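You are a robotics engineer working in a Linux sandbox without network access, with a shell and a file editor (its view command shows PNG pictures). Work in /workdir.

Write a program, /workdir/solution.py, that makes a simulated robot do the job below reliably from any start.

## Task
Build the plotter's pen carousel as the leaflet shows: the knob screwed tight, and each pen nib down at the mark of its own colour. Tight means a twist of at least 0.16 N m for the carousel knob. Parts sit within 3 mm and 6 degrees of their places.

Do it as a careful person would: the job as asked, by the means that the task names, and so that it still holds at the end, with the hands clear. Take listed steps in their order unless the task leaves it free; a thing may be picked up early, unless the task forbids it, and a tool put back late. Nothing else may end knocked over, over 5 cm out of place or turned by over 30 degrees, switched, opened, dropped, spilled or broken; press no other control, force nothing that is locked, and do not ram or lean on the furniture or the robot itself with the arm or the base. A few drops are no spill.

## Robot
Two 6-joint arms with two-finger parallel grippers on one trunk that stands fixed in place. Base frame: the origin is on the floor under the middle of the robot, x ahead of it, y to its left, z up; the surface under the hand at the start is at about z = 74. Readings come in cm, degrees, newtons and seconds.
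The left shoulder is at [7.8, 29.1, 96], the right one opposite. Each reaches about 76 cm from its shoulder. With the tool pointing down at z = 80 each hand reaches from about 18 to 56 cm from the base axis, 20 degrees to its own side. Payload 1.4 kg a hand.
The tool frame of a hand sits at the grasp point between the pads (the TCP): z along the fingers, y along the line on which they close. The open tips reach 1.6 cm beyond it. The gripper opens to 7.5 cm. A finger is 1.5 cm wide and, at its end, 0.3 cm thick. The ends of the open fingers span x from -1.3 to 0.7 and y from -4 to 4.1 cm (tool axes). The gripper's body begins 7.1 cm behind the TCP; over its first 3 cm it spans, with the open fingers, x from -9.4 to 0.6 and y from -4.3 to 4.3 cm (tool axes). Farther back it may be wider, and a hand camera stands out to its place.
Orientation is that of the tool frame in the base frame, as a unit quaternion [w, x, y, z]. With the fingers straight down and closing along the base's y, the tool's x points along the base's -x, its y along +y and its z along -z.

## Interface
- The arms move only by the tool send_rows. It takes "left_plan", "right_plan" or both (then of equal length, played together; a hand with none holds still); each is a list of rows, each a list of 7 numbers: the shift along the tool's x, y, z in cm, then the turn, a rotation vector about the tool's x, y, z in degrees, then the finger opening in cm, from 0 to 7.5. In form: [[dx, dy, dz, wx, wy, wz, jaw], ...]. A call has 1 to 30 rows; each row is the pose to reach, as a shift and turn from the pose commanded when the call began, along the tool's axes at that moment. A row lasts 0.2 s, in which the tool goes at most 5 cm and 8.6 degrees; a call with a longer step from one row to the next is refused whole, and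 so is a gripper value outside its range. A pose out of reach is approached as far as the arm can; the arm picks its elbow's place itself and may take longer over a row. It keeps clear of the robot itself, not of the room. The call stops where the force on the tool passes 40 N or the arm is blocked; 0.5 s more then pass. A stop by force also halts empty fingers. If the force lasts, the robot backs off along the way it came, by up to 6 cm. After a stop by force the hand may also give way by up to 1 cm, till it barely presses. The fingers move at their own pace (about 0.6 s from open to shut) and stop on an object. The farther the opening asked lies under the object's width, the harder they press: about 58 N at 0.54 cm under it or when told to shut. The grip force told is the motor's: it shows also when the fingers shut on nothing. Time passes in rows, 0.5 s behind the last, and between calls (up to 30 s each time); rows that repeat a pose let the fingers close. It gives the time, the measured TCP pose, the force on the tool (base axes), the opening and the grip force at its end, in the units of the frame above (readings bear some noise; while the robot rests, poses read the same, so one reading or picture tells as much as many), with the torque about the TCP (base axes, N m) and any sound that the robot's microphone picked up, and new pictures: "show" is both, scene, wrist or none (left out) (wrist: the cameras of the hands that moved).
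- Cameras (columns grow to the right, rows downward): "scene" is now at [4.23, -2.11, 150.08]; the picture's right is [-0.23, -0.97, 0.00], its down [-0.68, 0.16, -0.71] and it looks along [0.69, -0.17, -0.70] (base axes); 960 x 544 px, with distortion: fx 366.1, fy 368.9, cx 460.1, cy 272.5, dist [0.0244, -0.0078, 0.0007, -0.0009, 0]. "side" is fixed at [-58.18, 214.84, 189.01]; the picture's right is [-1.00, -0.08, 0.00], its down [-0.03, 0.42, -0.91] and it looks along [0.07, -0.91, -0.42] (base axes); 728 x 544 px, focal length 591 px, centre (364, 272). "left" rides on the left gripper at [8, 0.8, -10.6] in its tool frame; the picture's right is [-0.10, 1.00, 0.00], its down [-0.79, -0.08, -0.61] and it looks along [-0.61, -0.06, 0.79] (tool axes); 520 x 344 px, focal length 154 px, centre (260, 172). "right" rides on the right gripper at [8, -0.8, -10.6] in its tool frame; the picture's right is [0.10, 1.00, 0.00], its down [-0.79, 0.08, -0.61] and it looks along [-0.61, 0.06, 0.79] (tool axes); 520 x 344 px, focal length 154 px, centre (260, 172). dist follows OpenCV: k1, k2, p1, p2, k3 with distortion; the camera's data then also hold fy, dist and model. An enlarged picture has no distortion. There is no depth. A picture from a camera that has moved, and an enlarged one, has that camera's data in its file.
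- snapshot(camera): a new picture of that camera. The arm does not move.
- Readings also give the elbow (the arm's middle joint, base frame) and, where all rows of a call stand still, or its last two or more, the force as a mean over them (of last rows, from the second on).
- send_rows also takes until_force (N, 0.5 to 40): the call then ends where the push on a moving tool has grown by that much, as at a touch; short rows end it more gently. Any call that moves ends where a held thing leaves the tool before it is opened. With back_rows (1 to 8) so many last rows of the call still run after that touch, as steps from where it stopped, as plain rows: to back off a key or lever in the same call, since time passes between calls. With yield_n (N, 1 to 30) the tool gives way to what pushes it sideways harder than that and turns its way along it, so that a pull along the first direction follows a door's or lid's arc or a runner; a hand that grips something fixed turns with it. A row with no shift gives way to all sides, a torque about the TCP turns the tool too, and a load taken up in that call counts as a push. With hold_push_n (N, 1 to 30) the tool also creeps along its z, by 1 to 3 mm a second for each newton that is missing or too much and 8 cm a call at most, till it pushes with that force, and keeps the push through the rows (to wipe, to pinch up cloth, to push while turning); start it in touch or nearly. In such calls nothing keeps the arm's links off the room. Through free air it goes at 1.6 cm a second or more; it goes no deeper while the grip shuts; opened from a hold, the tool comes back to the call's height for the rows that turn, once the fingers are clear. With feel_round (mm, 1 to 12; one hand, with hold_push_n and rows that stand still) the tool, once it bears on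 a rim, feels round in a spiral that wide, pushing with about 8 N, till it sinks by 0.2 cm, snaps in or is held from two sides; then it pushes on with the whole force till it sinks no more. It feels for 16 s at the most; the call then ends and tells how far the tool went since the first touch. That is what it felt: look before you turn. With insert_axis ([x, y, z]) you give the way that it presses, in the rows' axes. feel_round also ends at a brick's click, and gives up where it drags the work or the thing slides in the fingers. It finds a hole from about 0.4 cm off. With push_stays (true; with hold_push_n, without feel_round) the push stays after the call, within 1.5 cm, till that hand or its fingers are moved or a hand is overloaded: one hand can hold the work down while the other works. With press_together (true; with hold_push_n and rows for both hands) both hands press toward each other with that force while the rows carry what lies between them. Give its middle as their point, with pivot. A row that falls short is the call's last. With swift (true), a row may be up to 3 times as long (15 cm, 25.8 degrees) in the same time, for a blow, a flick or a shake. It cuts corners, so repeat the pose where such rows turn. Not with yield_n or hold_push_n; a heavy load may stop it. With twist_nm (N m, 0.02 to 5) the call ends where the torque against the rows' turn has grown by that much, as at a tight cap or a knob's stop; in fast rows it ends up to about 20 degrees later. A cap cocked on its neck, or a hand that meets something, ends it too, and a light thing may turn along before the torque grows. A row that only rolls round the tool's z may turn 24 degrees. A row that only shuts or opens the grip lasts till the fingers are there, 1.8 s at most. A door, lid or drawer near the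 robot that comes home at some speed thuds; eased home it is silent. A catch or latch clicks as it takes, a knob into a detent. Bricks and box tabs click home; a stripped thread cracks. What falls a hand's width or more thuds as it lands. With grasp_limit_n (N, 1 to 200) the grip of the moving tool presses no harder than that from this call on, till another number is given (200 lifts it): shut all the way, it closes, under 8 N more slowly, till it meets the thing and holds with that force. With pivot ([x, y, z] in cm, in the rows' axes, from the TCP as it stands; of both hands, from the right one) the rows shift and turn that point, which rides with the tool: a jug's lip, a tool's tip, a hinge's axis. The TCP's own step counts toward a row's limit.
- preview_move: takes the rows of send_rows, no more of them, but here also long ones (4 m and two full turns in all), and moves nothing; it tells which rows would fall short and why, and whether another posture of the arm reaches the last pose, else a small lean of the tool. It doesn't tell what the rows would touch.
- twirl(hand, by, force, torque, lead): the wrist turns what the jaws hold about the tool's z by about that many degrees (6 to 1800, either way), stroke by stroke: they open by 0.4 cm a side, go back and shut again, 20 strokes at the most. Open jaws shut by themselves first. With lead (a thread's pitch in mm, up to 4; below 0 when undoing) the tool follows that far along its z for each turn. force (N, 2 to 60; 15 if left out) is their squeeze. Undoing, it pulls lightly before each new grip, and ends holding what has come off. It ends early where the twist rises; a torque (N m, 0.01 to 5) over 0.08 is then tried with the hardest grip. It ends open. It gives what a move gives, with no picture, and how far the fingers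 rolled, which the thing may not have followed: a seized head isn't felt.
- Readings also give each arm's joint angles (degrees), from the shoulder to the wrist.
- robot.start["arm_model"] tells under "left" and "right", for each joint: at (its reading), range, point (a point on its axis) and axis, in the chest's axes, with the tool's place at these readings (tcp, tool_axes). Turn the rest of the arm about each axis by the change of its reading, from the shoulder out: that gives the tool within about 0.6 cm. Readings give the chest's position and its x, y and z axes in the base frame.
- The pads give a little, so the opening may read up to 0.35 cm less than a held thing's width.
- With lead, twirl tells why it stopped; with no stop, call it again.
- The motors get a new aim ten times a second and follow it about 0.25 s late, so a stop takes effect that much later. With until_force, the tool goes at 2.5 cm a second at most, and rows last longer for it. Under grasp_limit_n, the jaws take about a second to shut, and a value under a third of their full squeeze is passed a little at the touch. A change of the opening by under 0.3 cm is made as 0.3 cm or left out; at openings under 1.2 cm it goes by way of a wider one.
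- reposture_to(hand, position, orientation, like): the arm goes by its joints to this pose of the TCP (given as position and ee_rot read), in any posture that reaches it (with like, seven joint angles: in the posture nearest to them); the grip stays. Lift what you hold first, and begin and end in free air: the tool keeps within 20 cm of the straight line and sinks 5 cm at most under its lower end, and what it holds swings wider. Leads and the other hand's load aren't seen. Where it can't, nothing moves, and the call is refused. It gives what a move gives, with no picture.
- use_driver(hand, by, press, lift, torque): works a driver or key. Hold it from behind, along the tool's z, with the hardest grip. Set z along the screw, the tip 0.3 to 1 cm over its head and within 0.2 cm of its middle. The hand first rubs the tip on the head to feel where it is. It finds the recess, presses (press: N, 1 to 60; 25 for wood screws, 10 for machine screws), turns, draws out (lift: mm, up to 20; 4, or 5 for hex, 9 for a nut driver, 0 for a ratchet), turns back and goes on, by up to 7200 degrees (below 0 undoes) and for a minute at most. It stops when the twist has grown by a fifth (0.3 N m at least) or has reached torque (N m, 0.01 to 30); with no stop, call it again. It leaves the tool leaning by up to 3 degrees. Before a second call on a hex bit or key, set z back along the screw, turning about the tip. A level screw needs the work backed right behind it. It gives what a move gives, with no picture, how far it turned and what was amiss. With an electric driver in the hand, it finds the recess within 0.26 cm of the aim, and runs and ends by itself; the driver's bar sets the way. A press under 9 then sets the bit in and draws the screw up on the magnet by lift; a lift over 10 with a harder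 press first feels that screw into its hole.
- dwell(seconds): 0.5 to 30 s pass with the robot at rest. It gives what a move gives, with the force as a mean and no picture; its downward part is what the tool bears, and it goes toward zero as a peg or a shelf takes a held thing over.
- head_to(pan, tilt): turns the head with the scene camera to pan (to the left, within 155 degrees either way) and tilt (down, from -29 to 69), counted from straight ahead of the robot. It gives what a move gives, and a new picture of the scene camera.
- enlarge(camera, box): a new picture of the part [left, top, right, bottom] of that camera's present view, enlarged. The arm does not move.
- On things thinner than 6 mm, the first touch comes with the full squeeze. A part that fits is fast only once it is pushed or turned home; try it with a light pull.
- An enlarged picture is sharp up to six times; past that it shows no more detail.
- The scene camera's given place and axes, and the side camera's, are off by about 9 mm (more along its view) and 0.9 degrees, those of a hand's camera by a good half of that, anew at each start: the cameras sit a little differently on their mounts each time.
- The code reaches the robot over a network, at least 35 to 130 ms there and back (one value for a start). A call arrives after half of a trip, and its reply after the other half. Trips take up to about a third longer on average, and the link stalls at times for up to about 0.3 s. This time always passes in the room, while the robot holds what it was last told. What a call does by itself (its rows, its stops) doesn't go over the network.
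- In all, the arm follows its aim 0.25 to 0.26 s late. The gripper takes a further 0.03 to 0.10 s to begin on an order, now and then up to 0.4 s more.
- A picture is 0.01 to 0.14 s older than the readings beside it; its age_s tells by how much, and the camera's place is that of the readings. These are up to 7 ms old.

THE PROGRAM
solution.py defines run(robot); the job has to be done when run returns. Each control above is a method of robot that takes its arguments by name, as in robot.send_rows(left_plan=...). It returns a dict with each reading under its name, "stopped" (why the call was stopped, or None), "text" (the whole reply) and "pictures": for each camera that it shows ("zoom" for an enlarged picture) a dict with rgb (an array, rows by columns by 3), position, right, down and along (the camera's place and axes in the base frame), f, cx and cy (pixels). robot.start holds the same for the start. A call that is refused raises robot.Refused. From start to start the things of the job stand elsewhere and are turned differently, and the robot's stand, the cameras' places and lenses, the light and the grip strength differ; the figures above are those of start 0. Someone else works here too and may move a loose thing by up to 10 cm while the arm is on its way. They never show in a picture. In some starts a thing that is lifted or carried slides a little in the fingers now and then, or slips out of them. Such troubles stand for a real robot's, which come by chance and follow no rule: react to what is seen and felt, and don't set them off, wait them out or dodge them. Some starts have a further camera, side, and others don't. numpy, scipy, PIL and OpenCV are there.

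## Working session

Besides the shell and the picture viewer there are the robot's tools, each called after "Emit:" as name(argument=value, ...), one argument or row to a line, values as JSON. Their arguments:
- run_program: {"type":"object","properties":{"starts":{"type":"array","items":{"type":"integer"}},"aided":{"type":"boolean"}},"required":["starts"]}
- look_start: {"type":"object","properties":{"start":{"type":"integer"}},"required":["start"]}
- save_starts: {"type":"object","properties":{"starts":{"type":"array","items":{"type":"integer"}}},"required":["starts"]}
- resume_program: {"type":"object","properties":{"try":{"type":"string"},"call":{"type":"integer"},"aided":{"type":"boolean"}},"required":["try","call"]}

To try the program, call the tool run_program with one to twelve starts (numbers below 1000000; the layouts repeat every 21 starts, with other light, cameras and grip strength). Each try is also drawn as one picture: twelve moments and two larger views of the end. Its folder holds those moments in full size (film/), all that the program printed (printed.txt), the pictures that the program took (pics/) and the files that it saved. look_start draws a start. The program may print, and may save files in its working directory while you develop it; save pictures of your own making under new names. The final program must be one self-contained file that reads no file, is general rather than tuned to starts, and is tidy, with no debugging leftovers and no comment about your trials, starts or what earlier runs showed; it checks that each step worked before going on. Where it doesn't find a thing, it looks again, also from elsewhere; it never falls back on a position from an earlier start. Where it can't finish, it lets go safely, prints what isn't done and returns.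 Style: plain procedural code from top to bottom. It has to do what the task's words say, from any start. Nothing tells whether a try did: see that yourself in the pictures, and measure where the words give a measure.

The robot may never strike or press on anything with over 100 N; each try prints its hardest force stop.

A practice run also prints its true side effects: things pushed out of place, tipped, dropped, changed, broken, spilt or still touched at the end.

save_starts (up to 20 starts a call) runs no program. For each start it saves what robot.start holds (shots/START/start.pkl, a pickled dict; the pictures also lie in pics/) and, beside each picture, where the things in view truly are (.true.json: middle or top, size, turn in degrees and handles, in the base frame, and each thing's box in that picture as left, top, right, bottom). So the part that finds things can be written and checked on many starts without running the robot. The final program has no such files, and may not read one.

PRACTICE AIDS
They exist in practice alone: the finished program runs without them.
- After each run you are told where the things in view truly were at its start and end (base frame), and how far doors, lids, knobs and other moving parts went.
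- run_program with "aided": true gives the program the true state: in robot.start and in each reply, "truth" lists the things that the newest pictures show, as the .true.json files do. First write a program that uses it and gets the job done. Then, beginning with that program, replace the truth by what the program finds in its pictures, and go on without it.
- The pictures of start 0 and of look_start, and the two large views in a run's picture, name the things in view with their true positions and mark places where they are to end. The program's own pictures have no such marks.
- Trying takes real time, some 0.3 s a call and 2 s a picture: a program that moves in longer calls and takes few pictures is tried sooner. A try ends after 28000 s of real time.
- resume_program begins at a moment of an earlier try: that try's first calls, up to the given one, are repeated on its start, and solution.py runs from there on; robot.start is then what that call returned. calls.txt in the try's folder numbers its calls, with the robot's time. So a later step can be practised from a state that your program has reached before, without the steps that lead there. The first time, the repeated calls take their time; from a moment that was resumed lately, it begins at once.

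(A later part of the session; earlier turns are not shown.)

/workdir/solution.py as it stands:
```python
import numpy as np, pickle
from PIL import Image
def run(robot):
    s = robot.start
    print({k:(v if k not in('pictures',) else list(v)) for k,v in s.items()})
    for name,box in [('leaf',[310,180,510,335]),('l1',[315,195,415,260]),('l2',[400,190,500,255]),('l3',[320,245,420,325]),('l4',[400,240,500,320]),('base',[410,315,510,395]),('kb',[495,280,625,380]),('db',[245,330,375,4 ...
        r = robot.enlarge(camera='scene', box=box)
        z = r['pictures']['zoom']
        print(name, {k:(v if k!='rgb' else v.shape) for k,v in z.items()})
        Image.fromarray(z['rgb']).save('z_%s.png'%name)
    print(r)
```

View /workdir/pics/m0.png

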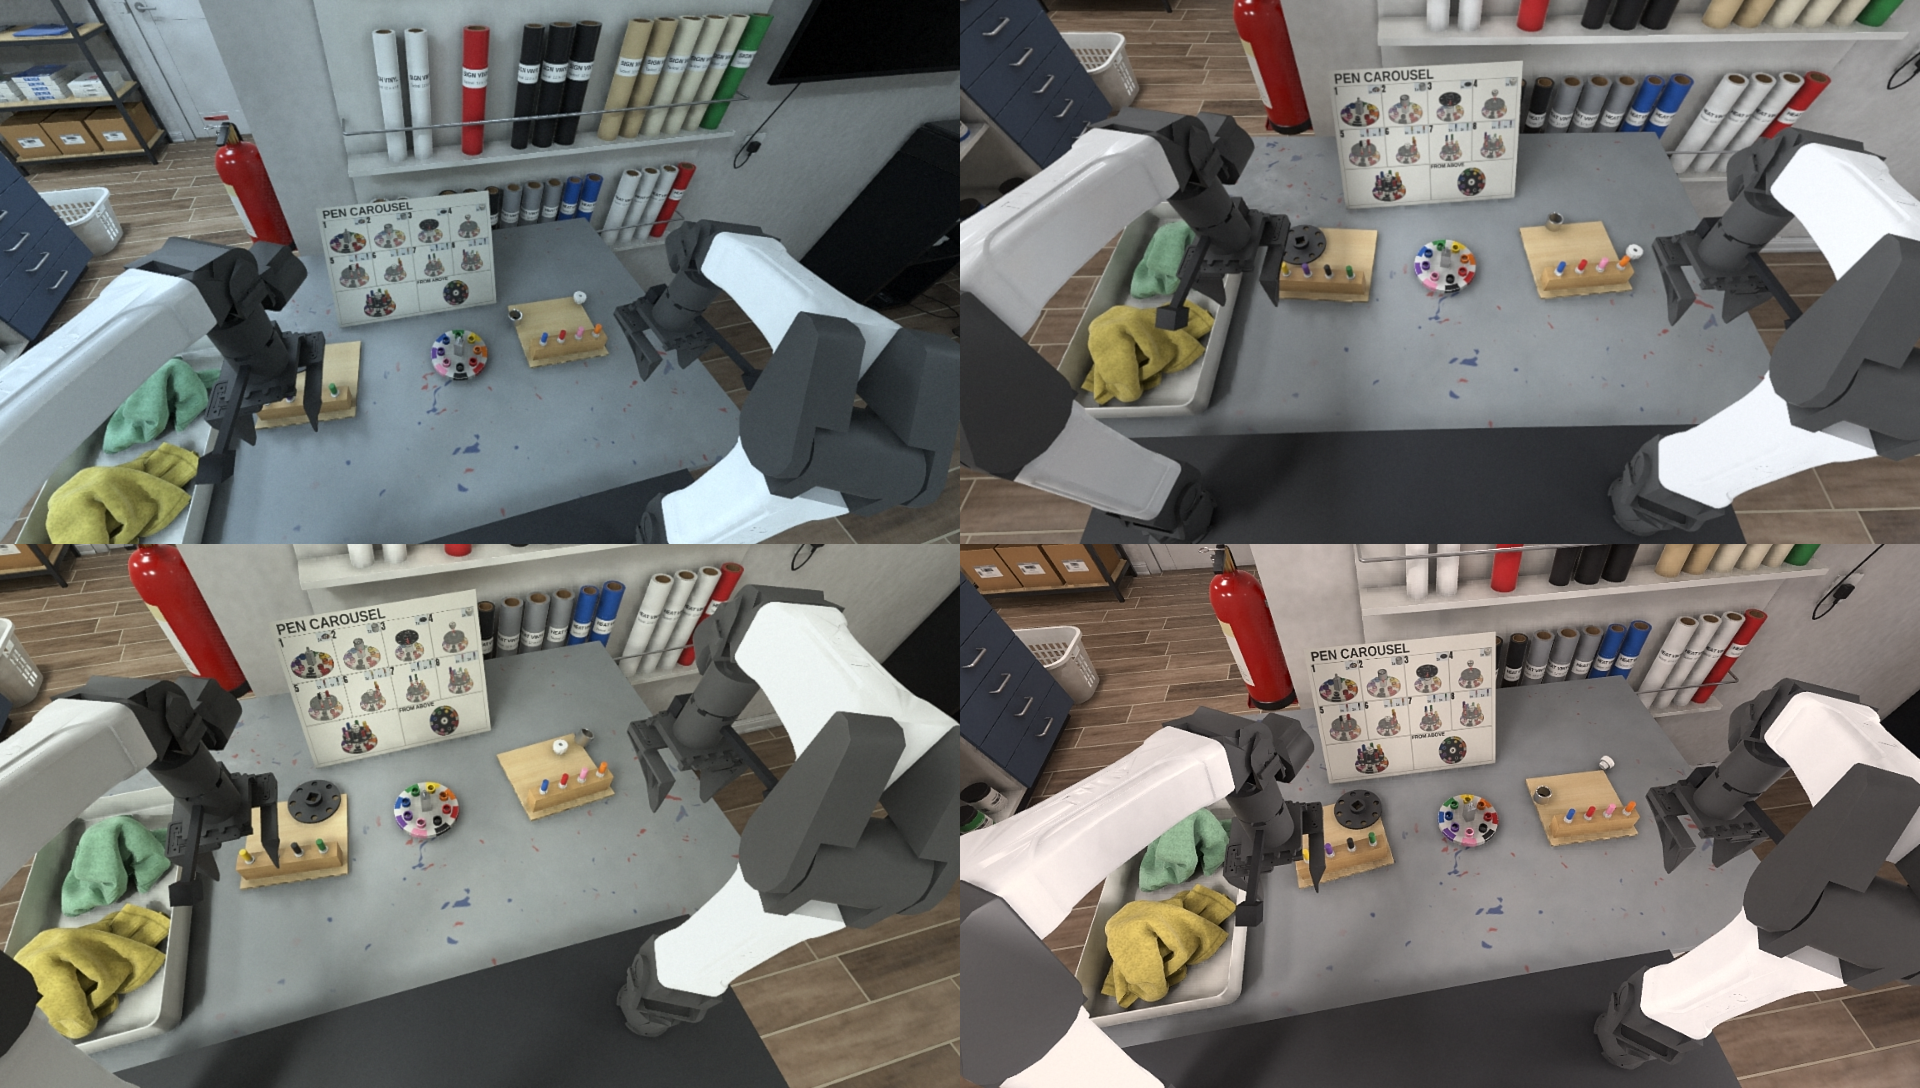

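View /workdir/pics/m8.png

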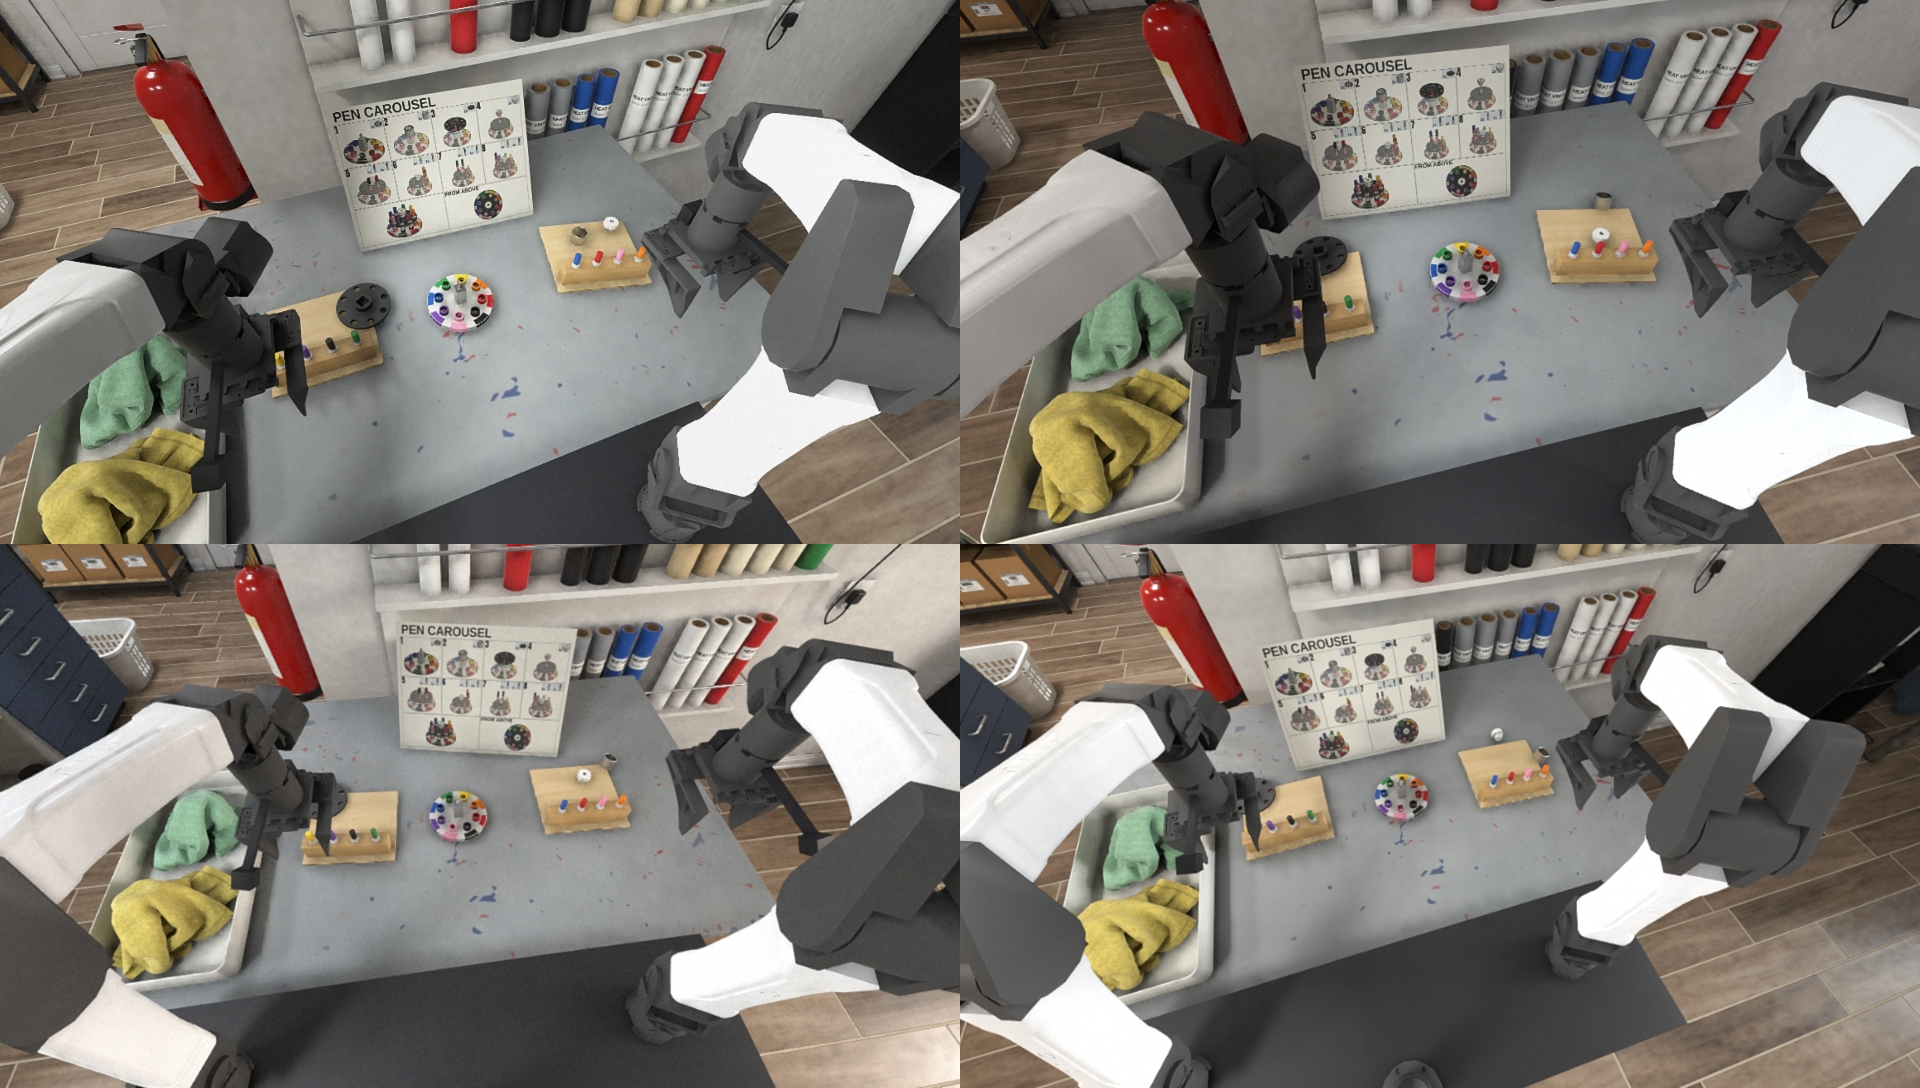

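```bash
cd /workdir; cat > kin.py <<'EOF'
import numpy as np, pickle
from scipy.spatial.transform import Rotation as Rot
def rotv(v): return Rot.from_rotvec(v).as_matrix()
def fk(m,q):
    R=np.eye(3); t=np.zeros(3)
    for i in range(7):
        a=np.array(m['axis'][i]); 
        if not a.any(): continue
        a=a/np.linalg.norm(a); p=np.array(m['point'][i])
        r=rotv(a*np.radians(q[i]-m['at'][i]))
        t=t+R@(p-r@p); R=R@r
    return R@np.array(m['tcp'])+t, R@np.array(m['tool_axes']).T
if __name__=='__main__':
    np.set_printoptions(precision=3,suppress=True)
    for s in (0,5,16):
      d=pickle.load(open(f'shots/{s}/start.pkl','rb'))
      for h in ('left','right'):
        m=d['arm_model'][h]
        q=[0,0,0,0,0,90,0]
        R=np.eye(3); t=np.zeros(3)
        print(s,h, m['at'], m['range'])
        for i in range(7):
            a=np.array(m['axis'][i]); 
            if not a.any(): continue
            p=np.array(m['point'][i])
            print('   ',i,R@p+t,R@a)
            r=rotv(a*np.radians(q[i]-m['at'][i]))
            t=t+R@(p-r@p); R=R@r
        print(*fk(m,q))
EOF
python3 kin.py | head -48
```

```text
0 left [26.83, 9.16, 0.0, 84.84, 85.86, 89.75, 26.73] [[-148.0, 173.0], [-88.0, 118.0], [0.0, 0.0], [2.0, 175.0], [-88.0, 88.0], [2.0, 178.0], [-118.0, 118.0]]
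    0 [ 6.   30.   -4.09] [ 0.  0. -1.]
    1 [ 7.999 29.991  0.   ] [0. 1. 0.]
    3 [ 7.996 29.998 26.396] [0. 1. 0.]
    4 [ 1.993 30.003 50.903] [0. 1. 0.]
    5 [-1.955 30.004 58.302] [-1.  0.  0.]
    6 [ 1.998 29.996 61.833] [-0.  0. -1.]
[ 6.389 29.993 74.932] [[ 1.  0.  0.]
 [-0.  1. -0.]
 [-0.  0.  1.]]
0 right [-24.6, 5.12, 0.0, 102.02, 72.57, 90.54, -24.34] [[-148.0, 173.0], [-88.0, 118.0], [0.0, 0.0], [2.0, 175.0], [-88.0, 88.0], [2.0, 178.0], [-118.0, 118.0]]
    0 [  6.   -30.    -4.09] [0. 0. 1.]
    1 [  8.    -29.997   0.   ] [0. 1. 0.]
    3 [  7.999 -29.997  26.395] [ 0.  1. -0.]
    4 [  1.995 -29.996  50.889] [ 0.  1. -0.]
    5 [ -1.963 -30.003  58.289] [ 1. -0. -0.]
    6 [  1.989 -30.001  61.819] [ 0. -0.  1.]
[  6.386 -30.001  74.916] [[ 1. -0. -0.]
 [ 0.  1. -0.]
 [-0.  0.  1.]]
5 left [-35.72, 4.12, 0.0, 90.34, 85.23, 90.44, -35.56] [[-148.0, 173.0], [-88.0, 118.0], [0.0, 0.0], [2.0, 175.0], [-88.0, 88.0], [2.0, 178.0], [-118.0, 118.0]]
    0 [ 6.   30.   -4.09] [ 0.  0. -1.]
    1 [ 8.006 29.998  0.   ] [0. 1. 0.]
    3 [ 8.002 29.992 26.398] [ 0.  1. -0.]
    4 [ 1.999 29.999 50.902] [ 0.  1. -0.]
    5 [-1.944 30.005 58.304] [-1.  0. -0.]
    6 [ 2.004 29.995 61.832] [ 0. -0. -1.]
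[ 6.403 30.004 74.933] [[ 1.  0.  0.]
 [-0.  1.  0.]
 [ 0. -0.  1.]]
5 right [-30.86, 5.24, 0.0, 94.86, 79.83, 90.54, -30.8] [[-148.0, 173.0], [-88.0, 118.0], [0.0, 0.0], [2.0, 175.0], [-88.0, 88.0], [2.0, 178.0], [-118.0, 118.0]]
    0 [  6.   -30.    -4.09] [0. 0. 1.]
    1 [  8.    -29.993   0.   ] [-0.  1.  0.]
    3 [  8.002 -29.996  26.401] [-0.  1.  0.]
    4 [  2.004 -29.994  50.901] [-0.  1.  0.]
    5 [ -1.937 -29.998  58.296] [1. 0. 0.]
    6 [  2.007 -30.001  61.831] [-0.  0.  1.]
[  6.404 -30.     74.928] [[ 1. -0. -0.]
 [ 0.  1.  0.]
 [ 0. -0.  1.]]
16 left [11.22, 14.61, 0.0, 90.48, 74.74, 89.71, 10.98] [[-148.0, 173.0], [-88.0, 118.0], [0.0, 0.0], [2.0, 175.0], [-88.0, 88.0], [2.0, 178.0], [-118.0, 118.0]]
    0 [ 6.   30.   -4.09] [ 0.  0. -1.]
    1 [ 7.998 29.999  0.   ] [0. 1. 0.]
    3 [ 7.996 29.994 26.403] [0. 1. 0.]
    4 [ 1.999 29.993 50.909] [ 0.  1. -0.]
    5 [-1.955 29.996 58.311] [-1.  0. -0.]
    6 [ 1.998 29.997 61.84 ] [ 0. -0. -1.]
[ 6.404 30.001 74.941] [[ 1.  0. -0.]
```

```bash
cd /workdir; cat >> kin.py <<'EOF'

def Rz(a):
    c,s=np.cos(np.radians(a)),np.sin(np.radians(a)); return np.array([[c,-s,0],[s,c,0],[0,0,1.]])
def Ry(a):
    c,s=np.cos(np.radians(a)),np.sin(np.radians(a)); return np.array([[c,0,s],[0,1,0],[-s,0,c]])
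def Rx(a):
    c,s=np.cos(np.radians(a)),np.sin(np.radians(a)); return np.array([[1,0,0],[0,c,-s],[0,s,c]])
def tool(psi,phi,lean=0):
    return Rz(psi)@Rx(lean)@Ry(180-phi)
def ik(hand,p,R):
    sh=np.array([6,30. if hand=='left' else -30.,96])
    w=p-R@np.array([4.4,0,16.63])-sh
    yaw=np.degrees(np.arctan2(w[1],w[0]))
    L=Rz(-yaw)@R
    pitch=np.degrees(np.arctan2(L[0,2],L[2,2]))%360
    M=Ry(-pitch)@L
    j5=np.degrees(np.arctan2(-M[1,2],M[2,2]))
    N=Rx(-j5)@M
    j6=np.degrees(np.arctan2(N[1,0],N[0,0]))
    r=np.hypot(w[0],w[1])-2-7.4*np.sin(np.radians(pitch)); z=w[2]-7.4*np.cos(np.radians(pitch))
    d=np.hypot(r,z); a,b=26.4,25.22
    c=(d*d-a*a-b*b)/(2*a*b)
    e=np.degrees(np.arccos(np.clip(c,-1,1)))
    j2=np.degrees(np.arctan2(r,z)-np.arctan2(b*np.sin(np.radians(e)),a+b*np.cos(np.radians(e))))
    j3=e+13.76
    j4=pitch-j2-j3
    return np.array([yaw,j2,j3,j4,j5,j6]), a+b-d
def ok(hand,p,R,m=3,ms=0.7):
    q,slack=ik(hand,p,R)
    return slack>ms and q[2]<175-m and abs(q[3])<88-m and abs(q[4])<88-m and abs(q[5])<118-m and -88<q[1]<118
EOF
cat > reach.py <<'EOF'
from kin import *
np.set_printoptions(precision=1,suppress=True)
d=pickle.load(open('shots/0/start.pkl','rb'))
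for h in ('left','right'):
    q=d[h+'_ee_rot']; R=Rot.from_quat([*q[1:],q[0]]).as_matrix()
    print(ik(h,np.array(d[h+'_position']),R), d[h+'_joint angles'])
for z in (76.5,81,86,90):
  print('z',z)
  for dist in (25,30,35,40,45,50,55,58,61,64,66.5):
    p=np.array([6+dist,-30,z]); out=[]
    for psi in (0,20,40,60,80,100,120,140,160):
        f=[phi for phi in range(-70,91,2) if ok('right',p,tool(psi,phi))]
        # intervals
        iv=[]
        for x in f:
            if iv and x-iv[-1][1]==2: iv[-1][1]=x
            else: iv.append([x,x])
        out.append(f'{psi}:'+','.join(f'{a}..{b}' for a,b in iv))
    print('  ',dist,' '.join(out))
EOF
python3 reach.py | tail -50
```

```text
(array([-26.8,   9.2,  84.8,  85.8,   0.3, -26.7]), np.float64(9.610496104562685)) [26.8, 9.2, 0.0, 84.8, 85.9, 89.7, 26.7]
(array([-24.6,   5.2, 101.9,  72.6,   0.5, -24.3]), np.float64(14.534490764921905)) [-24.6, 5.1, 0.0, 102.0, 72.6, 90.5, -24.3]
z 76.5
   25 0:-48..42 20:-50..46 40:-56..76 60:-64..74 80:-70..54 100:-70..32 120:-70..6 140:-70..-34 160:
   30 0:-38..58 20:-40..60 40:-46..74 60:-56..84 80:-70..58 100:-70..34 120:-70..4 140: 160:
   35 0:-28..62 20:-30..66 40:-36..76 60:-46..84 80:-64..64 100:-70..36 120:-70..2 140: 160:
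   40 0:-18..68 20:-20..70 40:-26..78 60:-36..88 80:-56..68 100:-70..38 120:-70..0 140: 160:
   45 0:-8..72 20:-8..74 40:-12..82 60:-22..88 80:-42..70 100:-70..40 120:-70..0 140: 160:
   50 0:6..78 20:4..80 40:4..86 60:0..90 80:-14..74 100:-62..34 120:-66..-2 140: 160:
   55 0:16..84 20:18..86 40:18..90 60:22..90 80: 100: 120:-60..-4 140: 160:
   58 0:24..88 20:24..90 40:28..90 60:38..90 80: 100: 120:-56..-20 140: 160:
   61 0:30..90 20:32..90 40:38..90 60:56..90 80: 100: 120:-54..-50 140: 160:
   64 0:38..90 20:40..90 40:48..90 60:76..90 80: 100: 120: 140: 160:
   66.5 0:46..90 20:48..90 40:58..90 60: 80: 100: 120: 140: 160:
z 81
   25 0:-44..46 20:-46..48 40:-52..72 60:-62..74 80:-70..54 100:-70..32 120:-70..6 140:-70..-34 160:
   30 0:-34..58 20:-36..64 40:-42..78 60:-52..84 80:-68..58 100:-70..34 120:-70..4 140: 160:
   35 0:-26..68 20:-26..70 40:-32..80 60:-44..84 80:-62..64 100:-70..36 120:-70..2 140: 160:
   40 0:-16..72 20:-18..74 40:-22..82 60:-32..88 80:-52..68 100:-70..38 120:-70..0 140: 160:
   45 0:-6..76 20:-6..78 40:-10..84 60:-18..88 80:-40..70 100:-70..40 120:-70..0 140: 160:
   50 0:6..82 20:6..84 40:6..88 60:2..90 80:-10..72 100:-66..30 120:-66..-2 140: 160:
   55 0:18..86 20:18..88 40:20..90 60:26..90 80: 100: 120:-60..-6 140: 160:
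   58 0:26..90 20:26..90 40:30..90 60:42..90 80: 100: 120:-56..-24 140: 160:
   61 0:32..90 20:34..90 40:38..90 60:58..90 80: 100: 120:-54..-48 140: 160:
   64 0:40..90 20:42..90 40:48..90 60:74..90 80: 100: 120: 140: 160:
   66.5 0:46..90 20:48..90 40:58..90 60: 80: 100: 120: 140: 160:
z 86
   25 0:-36..54 20:-38..56 40:-44..76 60:-54..74 80:-68..54 100:-70..32 120:-70..6 140:-70..-34 160:
   30 0:-28..62 20:-30..66 40:-34..82 60:-46..84 80:-62..58 100:-70..34 120:-70..4 140: 160:
   35 0:-20..76 20:-22..78 40:-26..84 60:-36..84 80:-56..64 100:-70..36 120:-70..2 140: 160:
   40 0:-12..78 20:-12..80 40:-16..86 60:-26..88 80:-46..68 100:-70..38 120:-70..0 140: 160:
   45 0:-2..82 20:-4..84 40:-6..88 60:-12..90 80:-32..70 100:-70..38 120:-70..0 140: 160:
   50 0:10..86 20:10..88 40:8..90 60:8..90 80:0..68 100:-66..16 120:-66..-2 140: 160:
   55 0:20..90 20:22..90 40:24..90 60:32..90 80: 100: 120:-60..-12 140: 160:
   58 0:28..90 20:28..90 40:32..90 60:46..90 80: 100: 120:-56..-28 140: 160:
   61 0:34..90 20:36..90 40:42..90 60:62..90 80: 100: 120:-54..-50 140: 160:
   64 0:42..90 20:44..90 40:52..90 60:74..90 80: 100: 120: 140: 160:
   66.5 0:48..90 20:50..90 40:60..90 60:88..90 80: 100: 120: 140: 160:
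z 90
   25 0:-28..62 20:-30..64 40:-36..80 60:-46..74 80:-62..54 100:-70..32 120:-70..6 140:-70..-34 160:
   30 0:-22..68 20:-22..72 40:-28..86 60:-38..84 80:-56..58 100:-70..34 120:-70..4 140: 160:
   35 0:-14..82 20:-16..84 40:-20..86 60:-28..84 80:-50..64 100:-70..36 120:-70..2 140: 160:
   40 0:-6..84 20:-8..86 40:-10..88 60:-18..90 80:-38..68 100:-70..38 120:-70..0 140: 160:
   45 0:2..86 20:0..88 40:0..90 60:-4..90 80:-20..70 100:-70..28 120:-70..0 140: 160:
   50 0:12..90 20:12..90 40:14..90 60:14..90 80:20..60 100:-60..-4 120:-66..-2 140: 160:
   55 0:24..90 20:24..90 40:28..90 60:38..90 80: 100: 120:-60..-18 140: 160:
   58 0:30..90 20:32..90 40:36..90 60:52..90 80: 100: 120:-56..-34 140: 160:
   61 0:38..90 20:38..90 40:46..90 60:66..90 80: 100: 120:-54..-54 140: 160:
   64 0:44..90 20:46..90 40:54..90 60:76..90 80: 100: 120: 140: 160:
   66.5 0:50..90 20:52..90 40:62..90 60:86..90 80: 100: 120: 140: 160:
```

```bash
cd /workdir; cat > devlib.py <<'EOF'
import numpy as np, pickle, cv2
from PIL import Image
from scipy.spatial.transform import Rotation as Rot
np.set_printoptions(precision=2,suppress=True,linewidth=200)
def Rz(a): return Rot.from_euler('z',a,degrees=True).as_matrix()
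def Ry(a): return Rot.from_euler('y',a,degrees=True).as_matrix()
def Rx(a): return Rot.from_euler('x',a,degrees=True).as_matrix()
def tool(psi,phi,lean=0): return Rz(psi)@Rx(lean)@Ry(180-phi)
def rv(R): return Rot.from_matrix(R).as_rotvec(degrees=True)
def rm(v): return Rot.from_rotvec(v,degrees=True).as_matrix()
S={}
LOG=[]
def note(r,tag=''):
    S['last']=r
    LOG.append((tag,{k:v for k,v in r.items() if k not in('pictures','text')}))
    return r
def pose(h):
    r=S['last']; q=r[h+'_ee_rot']
    return np.array(r[h+'_position']),Rot.from_quat([*q[1:],q[0]]).as_matrix()
def init(robot):
    S['robot']=robot; note(robot.start,'start')
    for h in('left','right'):
        S[h]=pose(h); S[h+'jaw']=7.5
def truth(name):
    for tag,r in LOG[::-1]:
        for t in r.get('truth',[]) or []:
            if name in t['name'] and ('board' in name or 'board' not in t['name']): return t
def go(h,p=None,R=None,jaw=None,speed=3,turn=7,hold=1,**kw):
    p0,R0=S[h]
    p=p0 if p is None else np.array(p,float); R=R0 if R is None else R
    jaw=S[h+'jaw'] if jaw is None else jaw
    d=R0.T@(p-p0); w=rv(R0.T@R)
    n=int(max(1,np.ceil(np.linalg.norm(d)/speed),np.ceil(np.linalg.norm(w)/turn)))
    n=min(n,30-hold)
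    rows=[[*(d*min(i,n)/n),*(w*min(i,n)/n),jaw] for i in range(1,n+1+hold)]
    rows=[[float(x) for x in r] for r in rows]
    r=note(S['robot'].send_rows(**{h+'_plan':rows},**kw),'go')
    S[h]=(p,R); S[h+'jaw']=jaw
    pm,Rm=pose(h)
    print(f"{r['clock']:.1f} {h[0]} cmd",p,'err',pm-p,'rot',rv(Rm@R.T),'F',r[h+'_wrist_force'],'T',r[h+'_wrist_torque'],'jaw',r[h+'_opening'],r[h+'_gripper_force'],r['stopped'] or '')
    if r['stopped']: S[h]=(pm,Rm); print(r['text'][:400])
    return r
def project(c,P):
    d=np.asarray(P,float)-c['position']
    x,y=d@c['right']/(d@c['along']),d@c['down']/(d@c['along'])
    if 'dist' in c:
        k1,k2,p1,p2,k3=c['dist']; r2=x*x+y*y; g=1+k1*r2+k2*r2*r2
        x,y=x*g+2*p1*x*y+p2*(r2+2*x*x),y*g+p1*(r2+2*y*y)+2*p2*x*y
    return np.stack([c['cx']+c['f']*x,c['cy']+c.get('fy',c['f'])*y],-1)
PICS={}
def keep(name,c):
    PICS[name]=dict(c,state=LOG[-1][1]); Image.fromarray(c['rgb']).save(name+'.png'); return c
def snap(cam,name):
    r=note(S['robot'].snapshot(camera=cam),'snap'); S['cam'+cam]=r['pictures'][cam]
    return keep(name,r['pictures'][cam])
def zoom(cam,box,name):
    r=note(S['robot'].enlarge(camera=cam,box=[int(round(b)) for b in box]),'zoom')
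    return keep(name,r['pictures']['zoom'])
def zoomat(cam,P,k,name):
    c=S['cam'+cam]; u,v=project(c,P); H,W=c['rgb'].shape[:2]
    u=np.clip(u,W/k/2,W-W/k/2); v=np.clip(v,H/k/2,H-H/k/2)
    return zoom(cam,[u-W/k/2,v-H/k/2,u+W/k/2,v+H/k/2],name)
def head(pan,tilt):
    r=note(S['robot'].head_to(pan=pan,tilt=tilt),'head'); S['camscene']=r['pictures']['scene']; return r['pictures']['scene']
def done():
    pickle.dump((LOG,PICS),open('log.pkl','wb'))
EOF
cat > e1.py <<'EOF'
def run(robot):
    init(robot)
    go('left',[25,42,98],tool(20,0))
    head(-10,55)
    snap('scene','s0')
    b=np.array(truth('base')['centre'])
    zoomat('scene',b,6,'base6')
    zoomat('scene',truth('disc')['centre'],6,'disc6')
    zoomat('scene',truth('tube')['centre'],6,'tube6')
    zoomat('scene',truth('knob')['centre'],6,'knob6')
    go('right',[32,-12,88],tool(90,0))
    snap('scene','s1'); zoomat('scene',[32,-12,95],2.5,'grip_side')
    go('right',[40,-12,88],tool(90,45))
    snap('scene','s2'); zoomat('scene',[40,-18,92],2.5,'grip_side45')
    go('left',[27,18,100],tool(-60,20))
    go('right',[38,-5,88],tool(20,45))
    snap('left','l1')
    zoomat('left',[32,-8,92],2,'l1z')
    go('left',[25,42,98],tool(20,0))
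    go('right',b+[0,0,9],tool(20,20))
    snap('right','r1'); zoomat('right',b,2,'r1z')
    go('right',b+[0,0,6],tool(20,20),jaw=3)
    snap('right','r2'); zoomat('right',b+[0,0,2],2,'r2z')
    snap('scene','s3'); zoomat('scene',b+[0,0,4],5,'s3z')
    for i in range(5): go('right',S['right'][0]+[0.1,0,0])
    for i in range(5): go('right',S['right'][0]+[0,0.1,0])
    for i in range(5): go('right',S['right'][0]+[-0.1,0,0])
    for i in range(5): go('right',S['right'][0]+[0,-0.1,0])
    for i in range(5): go('right',S['right'][0]+[0,0,0.1])
    for i in range(5): go('right',S['right'][0]+[0,0,-0.1])
    go('right',jaw=0,hold=4)
    snap('right','r3'); zoomat('right',S['right'][0],4,'r3z')
    done()
EOF
cat devlib.py e1.py > solution.py
```

```text
(no output)
```

Emit:
run_program(
  starts=[0],
  aided=true,
)

```text
start 0: the program ran to its end; ended at 58 s after 59 calls; force stops 0; side effects: none; picture: runs/003_start0/film.png
truly, at the start (base frame, cm): carousel base middle [52.6, -13.4, 77.6], turned -123.0 degrees; spacer tube middle [59.0, -29.6, 76.2], turned -98.0 degrees; guide disc middle [61.3, 24.2, 75.7], turned 4.0 degrees; black carousel pen middle [46.7, 18.9, 79.2], turned -96.0 degrees; red carousel pen middle [48.2, -36.9, 79.2], turned -92.0 degrees; orange carousel pen middle [47.8, -45.7, 79.2], turned -92.0 degrees; yellow carousel pen middle [47.6, 27.7, 79.2], turned -96.0 degrees; green carousel pen middle [46.3, 14.5, 79.2], turned -96.0 degrees; blue carousel pen middle [48.4, -32.5, 79.2], turned -92.0 degrees; purple carousel pen middle [47.2, 23.3, 79.2], turned -96.0 degrees; pink carousel pen middle [48.0, -41.3, 79.2], turned -92.0 degrees; carousel knob middle [61.6, -49.2, 76.0], turned 26.0 degrees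; carousel knob board middle [54.5, -39.3, 76.6], turned -92.0 degrees; carousel disc board middle [53.3, 20.4, 76.6], turned -96.0 degrees; small yellow t-shirt middle [34.7, 50.8, 77.5], its own corners (two of the hem, then the upper outer ends) [[26.9, 50.1, 74.5], [34.1, 51.1, 74.5], [39.8, 40.7, 74.5], [29.3, 58.3, 74.5]], the middle of its top edge [43.2, 48.4, 74.9], 21% lying open
truly, at the end (base frame, cm): carousel base middle [52.6, -13.4, 77.6], turned -123.0 degrees; spacer tube middle [59.0, -29.6, 76.2], turned -98.0 degrees; guide disc middle [61.3, 24.2, 75.7], turned 4.0 degrees; black carousel pen middle [46.7, 18.9, 79.2], turned -96.0 degrees; yellow carousel pen middle [47.6, 27.7, 79.2], turned -96.0 degrees; green carousel pen middle [46.3, 14.5, 79.2], turned -96.0 degrees; blue carousel pen middle [48.4, -32.5, 79.2], turned -92.0 degrees; purple carousel pen middle [47.2, 23.3, 79.2], turned -96.0 degrees; pen carousel leaflet middle [76.4, -6.3, 87.3], turned -91.0 degrees; small yellow t-shirt middle [34.7, 50.8, 77.5], its own corners (two of the hem, then the upper outer ends) [[26.9, 50.1, 74.5], [34.1, 51.1, 74.5], [39.8, 40.7, 74.5], [29.3, 58.3, 74.5]], the middle of its top edge [43.2, 48.4, 74.9], 21% lying open; carousel knob board middle [54.5, -39.3, 76.6], turned -92.0 degrees; shirt tote middle [45.2, 49.5, 77.0], turned -90.0 degrees; carousel disc board middle [53.3, 20.4, 76.6], turned -96.0 degrees; small green t-shirt middle [55.6, 50.2, 77.6], its own corners (two of the hem, then the upper outer ends) [[53.8, 49.4, 76.5], [55.9, 48.8, 74.5], [57.5, 56.3, 74.5], [58.0, 39.8, 75.2]], the middle of its top edge [61.8, 49.9, 74.5], 20% lying open
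.6] err [-0.   -0.07 -0.11] rot [-0.32  0.18  0.18] F [1.4, 1.0, 0.3] T [-0.01, -0.01, 0.0] jaw 3.03 0.0 
40.9 r cmd [ 52.7 -12.9  83.6] err [-0.07  0.01 -0.12] rot [-0.32  0.18  0.18] F [1.4, 1.4, 0.1] T [0.03, 0.01, 0.01] jaw 3.03 0.0 
41.9 r cmd [ 52.6 -12.9  83.6] err [-0.11  0.05 -0.2 ] rot [-0.21  0.2   0.2 ] F [1.4, 0.7, -0.3] T [-0.05, 0.01, 0.0] jaw 3.03 0.1 
42.8 r cmd [ 52.6 -13.   83.6] err [-0.09  0.05 -0.11] rot [-0.19  0.2   0.09] F [1.7, 0.7, 0.2] T [0.01, 0.04, 0.05] jaw 3.03 0.1 
43.8 r cmd [ 52.6 -13.1  83.6] err [-0.1   0.03 -0.09] rot [-0.17  0.2  -0.02] F [0.9, 0.2, 0.3] T [-0.01, 0.02, -0.02] jaw 3.03 0.1 
44.8 r cmd [ 52.6 -13.2  83.6] err [-0.1   0.05 -0.2 ] rot [-0.17  0.2  -0.02] F [1.7, 1.4, 0.0] T [0.02, 0.03, 0.0] jaw 3.03 0.2 
45.7 r cmd [ 52.6 -13.3  83.6] err [-0.1   0.15 -0.2 ] rot [-0.17  0.2  -0.02] F [2.1, 1.2, -0.4] T [0.0, -0.02, 0.02] jaw 3.03 0.0 
46.7 r cmd [ 52.6 -13.4  83.6] err [-0.13  0.03 -0.19] rot [-0.26  0.21 -0.17] F [1.2, 1.0, -0.7] T [0.01, -0.02, 0.01] jaw 3.03 0.0 
47.6 r cmd [ 52.6 -13.4  83.7] err [-0.04  0.12 -0.15] rot [-0.24 -0.04 -0.05] F [-0.1, 0.3, -1.3] T [0.0, 0.0, 0.01] jaw 3.03 0.1 
48.6 r cmd [ 52.6 -13.4  83.8] err [-0.05  0.11 -0.13] rot [-0.24 -0.04 -0.05] F [-0.2, 0.4, -0.4] T [-0.01, -0.03, 0.0] jaw 3.03 0.0 
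49.6 r cmd [ 52.6 -13.4  83.9] err [-0.01  0.09 -0.11] rot [-0.13 -0.02 -0.03] F [0.4, -0.3, 0.6] T [0.02, -0.01, 0.0] jaw 3.03 0.0 
50.5 r cmd [ 52.6 -13.4  84. ] err [-0.02  0.14 -0.13] rot [-0.13 -0.02 -0.03] F [0.1, 0.7, 0.0] T [0.0, -0.02, -0.01] jaw 3.03 0.1 
51.5 r cmd [ 52.6 -13.4  84.1] err [-0.03  0.11 -0.15] rot [-0.26  0.07 -0.04] F [-0.3, -0.7, -0.4] T [0.0, -0.03, -0.01] jaw 3.03 0.0 
52.4 r cmd [ 52.6 -13.4  84. ] err [-0.07  0.04 -0.12] rot [-0.26  0.07 -0.04] F [-2.3, -1.0, -0.7] T [0.03, -0.03, 0.0] jaw 3.03 0.0 
53.4 r cmd [ 52.6 -13.4  83.9] err [0.02 0.06 0.04] rot [-0.24 -0.04 -0.05] F [-1.9, -0.2, 0.3] T [0.0, 0.0, 0.0] jaw 3.03 0.0 
54.4 r cmd [ 52.6 -13.4  83.8] err [0.   0.09 0.12] rot [-0.24 -0.04 -0.05] F [0.3, -0.3, -0.6] T [0.01, -0.03, -0.01] jaw 3.03 0.1 
55.3 r cmd [ 52.6 -13.4  83.7] err [-0.07  0.02  0.05] rot [-0.24 -0.04 -0.05] F [0.4, 0.5, 0.9] T [-0.01, 0.0, -0.01] jaw 3.03 0.0 
56.3 r cmd [ 52.6 -13.4  83.6] err [-0.03  0.09  0.1 ] rot [-0.24 -0.04 -0.05] F [-1.4, 0.1, -1.0] T [0.01, -0.01, -0.01] jaw 3.03 0.1 
58.0 r cmd [ 52.6 -13.4  83.6] err [0.01 0.1  0.05] rot [-0.24 -0.04 -0.05] F [-0.3, -0.4, 0.1] T [0.03, 0.0, -0.01] jaw 0.0 41.4
```

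```bash
cd /workdir; cat runs/003*/printed.txt | cut -c1-170
```

```text
2.6 l cmd [25. 42. 98.] err [-0.3  -0.15  0.02] rot [0.23 0.04 0.04] F [-0.3, -0.2, 0.2] T [-0.03, -0.02, 0.04] jaw 7.5 0.0 
9.3 r cmd [ 32. -12.  88.] err [-0.1  -0.27  0.06] rot [-0.16  0.   -0.32] F [-1.0, -1.3, 0.1] T [0.02, 0.03, 0.0] jaw 7.5 0.2 
12.3 r cmd [ 40. -12.  88.] err [-0.15  0.01 -0.13] rot [-0.18  0.08 -0.41] F [1.4, 0.6, 0.3] T [0.02, 0.0, -0.02] jaw 7.5 0.0 
16.3 l cmd [ 27.  18. 100.] err [-0.26  0.22 -0.08] rot [0.22 0.21 0.09] F [-1.1, 0.7, -1.1] T [0.01, 0.01, 0.01] jaw 7.5 0.0 
19.0 r cmd [38. -5. 88.] err [-0.03 -0.01  0.11] rot [ 0.15 -0.29  0.25] F [-0.6, 0.1, -0.5] T [0.0, 0.03, 0.02] jaw 7.5 0.2 
22.5 l cmd [25. 42. 98.] err [ 0.09 -0.07  0.07] rot [ 0.13 -0.09 -0.19] F [1.1, -0.9, 0.6] T [0.03, 0.0, -0.01] jaw 7.5 0.0 
24.5 r cmd [ 52.6 -13.4  86.6] err [0.04 0.09 0.06] rot [-0.26  0.07 -0.04] F [-2.0, -1.8, 0.1] T [0.01, -0.04, -0.05] jaw 7.5 0.1 
26.2 r cmd [ 52.6 -13.4  83.6] err [0.26 0.16 0.08] rot [-0.24  0.08 -0.15] F [-0.4, -0.5, 0.8] T [0.02, 0.03, -0.01] jaw 3.03 0.0 
28.4 r cmd [ 52.7 -13.4  83.6] err [0.15 0.17 0.07] rot [-0.24  0.08 -0.15] F [-0.3, -0.3, 0.5] T [-0.01, 0.01, 0.02] jaw 3.03 0.0 
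29.4 r cmd [ 52.8 -13.4  83.6] err [0.05 0.17 0.07] rot [-0.24  0.08 -0.15] F [-0.8, -0.3, 0.3] T [-0.03, 0.01, -0.01] jaw 3.03 0.0 
30.3 r cmd [ 52.9 -13.4  83.6] err [0.11 0.1  0.14] rot [-0.22 -0.03 -0.16] F [-1.8, -0.4, -0.5] T [0.01, -0.01, -0.01] jaw 3.03 0.1 
31.3 r cmd [ 53.  -13.4  83.6] err [0.11 0.04 0.13] rot [-0.2  -0.03 -0.27] F [-1.1, -1.1, 0.2] T [0.01, -0.04, -0.01] jaw 3.03 0.1 
32.2 r cmd [ 53.1 -13.4  83.6] err [0.01 0.04 0.13] rot [-0.2  -0.03 -0.27] F [-2.3, -0.5, -0.1] T [0.02, 0.0, -0.01] jaw 3.03 0.0 
33.2 r cmd [ 53.1 -13.3  83.6] err [0.08 0.05 0.09] rot [-0.22 -0.03 -0.16] F [-1.5, -0.4, -0.5] T [0.01, -0.04, 0.0] jaw 3.03 0.1 
34.2 r cmd [ 53.1 -13.2  83.6] err [ 0.08 -0.05  0.09] rot [-0.22 -0.03 -0.16] F [-1.2, -0.6, 0.3] T [-0.01, 0.01, 0.0] jaw 3.03 0.0 
35.1 r cmd [ 53.1 -13.1  83.6] err [ 0.03 -0.03  0.06] rot [-0.13 -0.02 -0.03] F [-2.1, -1.2, -0.4] T [-0.01, 0.0, -0.02] jaw 3.03 0.0 
36.1 r cmd [ 53.1 -13.   83.6] err [ 0.02 -0.01  0.07] rot [-0.13 -0.13  0.08] F [1.1, 0.7, -0.2] T [-0.01, 0.01, -0.01] jaw 3.03 0.1 
37.1 r cmd [ 53.1 -12.9  83.6] err [-0.08 -0.02  0.02] rot [-0.17  0.09  0.09] F [0.8, 0.4, 1.1] T [0.0, 0.02, -0.01] jaw 3.03 0.1 
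38.0 r cmd [ 53.  -12.9  83.6] err [ 0.02 -0.01  0.01] rot [-0.17  0.09  0.09] F [0.9, 0.2, 0.2] T [0.02, 0.02, 0.02] jaw 3.03 0.0 
39.0 r cmd [ 52.9 -12.9  83.6] err [-0.05 -0.04 -0.15] rot [-0.28  0.07  0.07] F [1.1, 0.4, 0.0] T [0.01, 0.03, 0.02] jaw 3.03 0.1 
40.0 r cmd [ 52.8 -12.9  83.6] err [-0.   -0.07 -0.11] rot [-0.32  0.18  0.18] F [1.4, 1.0, 0.3] T [-0.01, -0.01, 0.0] jaw 3.03 0.0 
40.9 r cmd [ 52.7 -12.9  83.6] err [-0.07  0.01 -0.12] rot [-0.32  0.18  0.18] F [1.4, 1.4, 0.1] T [0.03, 0.01, 0.01] jaw 3.03 0.0 
41.9 r cmd [ 52.6 -12.9  83.6] err [-0.11  0.05 -0.2 ] rot [-0.21  0.2   0.2 ] F [1.4, 0.7, -0.3] T [-0.05, 0.01, 0.0] jaw 3.03 0.1 
42.8 r cmd [ 52.6 -13.   83.6] err [-0.09  0.05 -0.11] rot [-0.19  0.2   0.09] F [1.7, 0.7, 0.2] T [0.01, 0.04, 0.05] jaw 3.03 0.1 
43.8 r cmd [ 52.6 -13.1  83.6] err [-0.1   0.03 -0.09] rot [-0.17  0.2  -0.02] F [0.9, 0.2, 0.3] T [-0.01, 0.02, -0.02] jaw 3.03 0.1 
44.8 r cmd [ 52.6 -13.2  83.6] err [-0.1   0.05 -0.2 ] rot [-0.17  0.2  -0.02] F [1.7, 1.4, 0.0] T [0.02, 0.03, 0.0] jaw 3.03 0.2 
45.7 r cmd [ 52.6 -13.3  83.6] err [-0.1   0.15 -0.2 ] rot [-0.17  0.2  -0.02] F [2.1, 1.2, -0.4] T [0.0, -0.02, 0.02] jaw 3.03 0.0 
46.7 r cmd [ 52.6 -13.4  83.6] err [-0.13  0.03 -0.19] rot [-0.26  0.21 -0.17] F [1.2, 1.0, -0.7] T [0.01, -0.02, 0.01] jaw 3.03 0.0 
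47.6 r cmd [ 52.6 -13.4  83.7] err [-0.04  0.12 -0.15] rot [-0.24 -0.04 -0.05] F [-0.1, 0.3, -1.3] T [0.0, 0.0, 0.01] jaw 3.03 0.1 
48.6 r cmd [ 52.6 -13.4  83.8] err [-0.05  0.11 -0.13] rot [-0.24 -0.04 -0.05] F [-0.2, 0.4, -0.4] T [-0.01, -0.03, 0.0] jaw 3.03 0.0 
49.6 r cmd [ 52.6 -13.4  83.9] err [-0.01  0.09 -0.11] rot [-0.13 -0.02 -0.03] F [0.4, -0.3, 0.6] T [0.02, -0.01, 0.0] jaw 3.03 0.0 
50.5 r cmd [ 52.6 -13.4  84. ] err [-0.02  0.14 -0.13] rot [-0.13 -0.02 -0.03] F [0.1, 0.7, 0.0] T [0.0, -0.02, -0.01] jaw 3.03 0.1 
51.5 r cmd [ 52.6 -13.4  84.1] err [-0.03  0.11 -0.15] rot [-0.26  0.07 -0.04] F [-0.3, -0.7, -0.4] T [0.0, -0.03, -0.01] jaw 3.03 0.0 
52.4 r cmd [ 52.6 -13.4  84. ] err [-0.07  0.04 -0.12] rot [-0.26  0.07 -0.04] F [-2.3, -1.0, -0.7] T [0.03, -0.03, 0.0] jaw 3.03 0.0 
53.4 r cmd [ 52.6 -13.4  83.9] err [0.02 0.06 0.04] rot [-0.24 -0.04 -0.05] F [-1.9, -0.2, 0.3] T [0.0, 0.0, 0.0] jaw 3.03 0.0 
54.4 r cmd [ 52.6 -13.4  83.8] err [0.   0.09 0.12] rot [-0.24 -0.04 -0.05] F [0.3, -0.3, -0.6] T [0.01, -0.03, -0.01] jaw 3.03 0.1 
55.3 r cmd [ 52.6 -13.4  83.7] err [-0.07  0.02  0.05] rot [-0.24 -0.04 -0.05] F [0.4, 0.5, 0.9] T [-0.01, 0.0, -0.01] jaw 3.03 0.0 
56.3 r cmd [ 52.6 -13.4  83.6] err [-0.03  0.09  0.1 ] rot [-0.24 -0.04 -0.05] F [-1.4, 0.1, -1.0] T [0.01, -0.01, -0.01] jaw 3.03 0.1 
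58.0 r cmd [ 52.6 -13.4  83.6] err [0.01 0.1  0.05] rot [-0.24 -0.04 -0.05] F [-0.3, -0.4, 0.1] T [0.03, 0.0, -0.01] jaw 0.0 41.4 
```

```bash
cd /workdir; cat > mm.py <<'EOF'
import sys, numpy as np
from PIL import Image, ImageDraw
# usage: mm.py out cols width files...
out,cols,w=sys.argv[1],int(sys.argv[2]),int(sys.argv[3]); fs=sys.argv[4:]
ims=[]
for f in fs:
    i=Image.open(f).convert('RGB'); i=i.resize((w,int(i.height*w/i.width)),Image.LANCZOS)
    ImageDraw.Draw(i).text((3,3),f.split('/')[-1],fill=(255,255,0)); ims.append(i)
h=max(i.height for i in ims); rows=(len(ims)+cols-1)//cols
m=Image.new('RGB',(w*cols,h*rows))
for k,i in enumerate(ims): m.paste(i,((k%cols)*w,(k//cols)*h))
m.save(out)
EOF
cd runs/003_start0; python3 -c "
from PIL import Image
for f in ['r1','r1z','r3z','base6']: print(Image.open(f+'.png').size)"; python3 ../../mm.py ../../pics/a.png 2 800 grip_side.png grip_side45.png l1z.png s3z.png; python3 ../../mm.py ../../pics/b.png 2 760 r1.png r1z.png r2z.png r3z.png
```

```text
(520, 344)
(520, 344)
(520, 344)
(960, 544)
```

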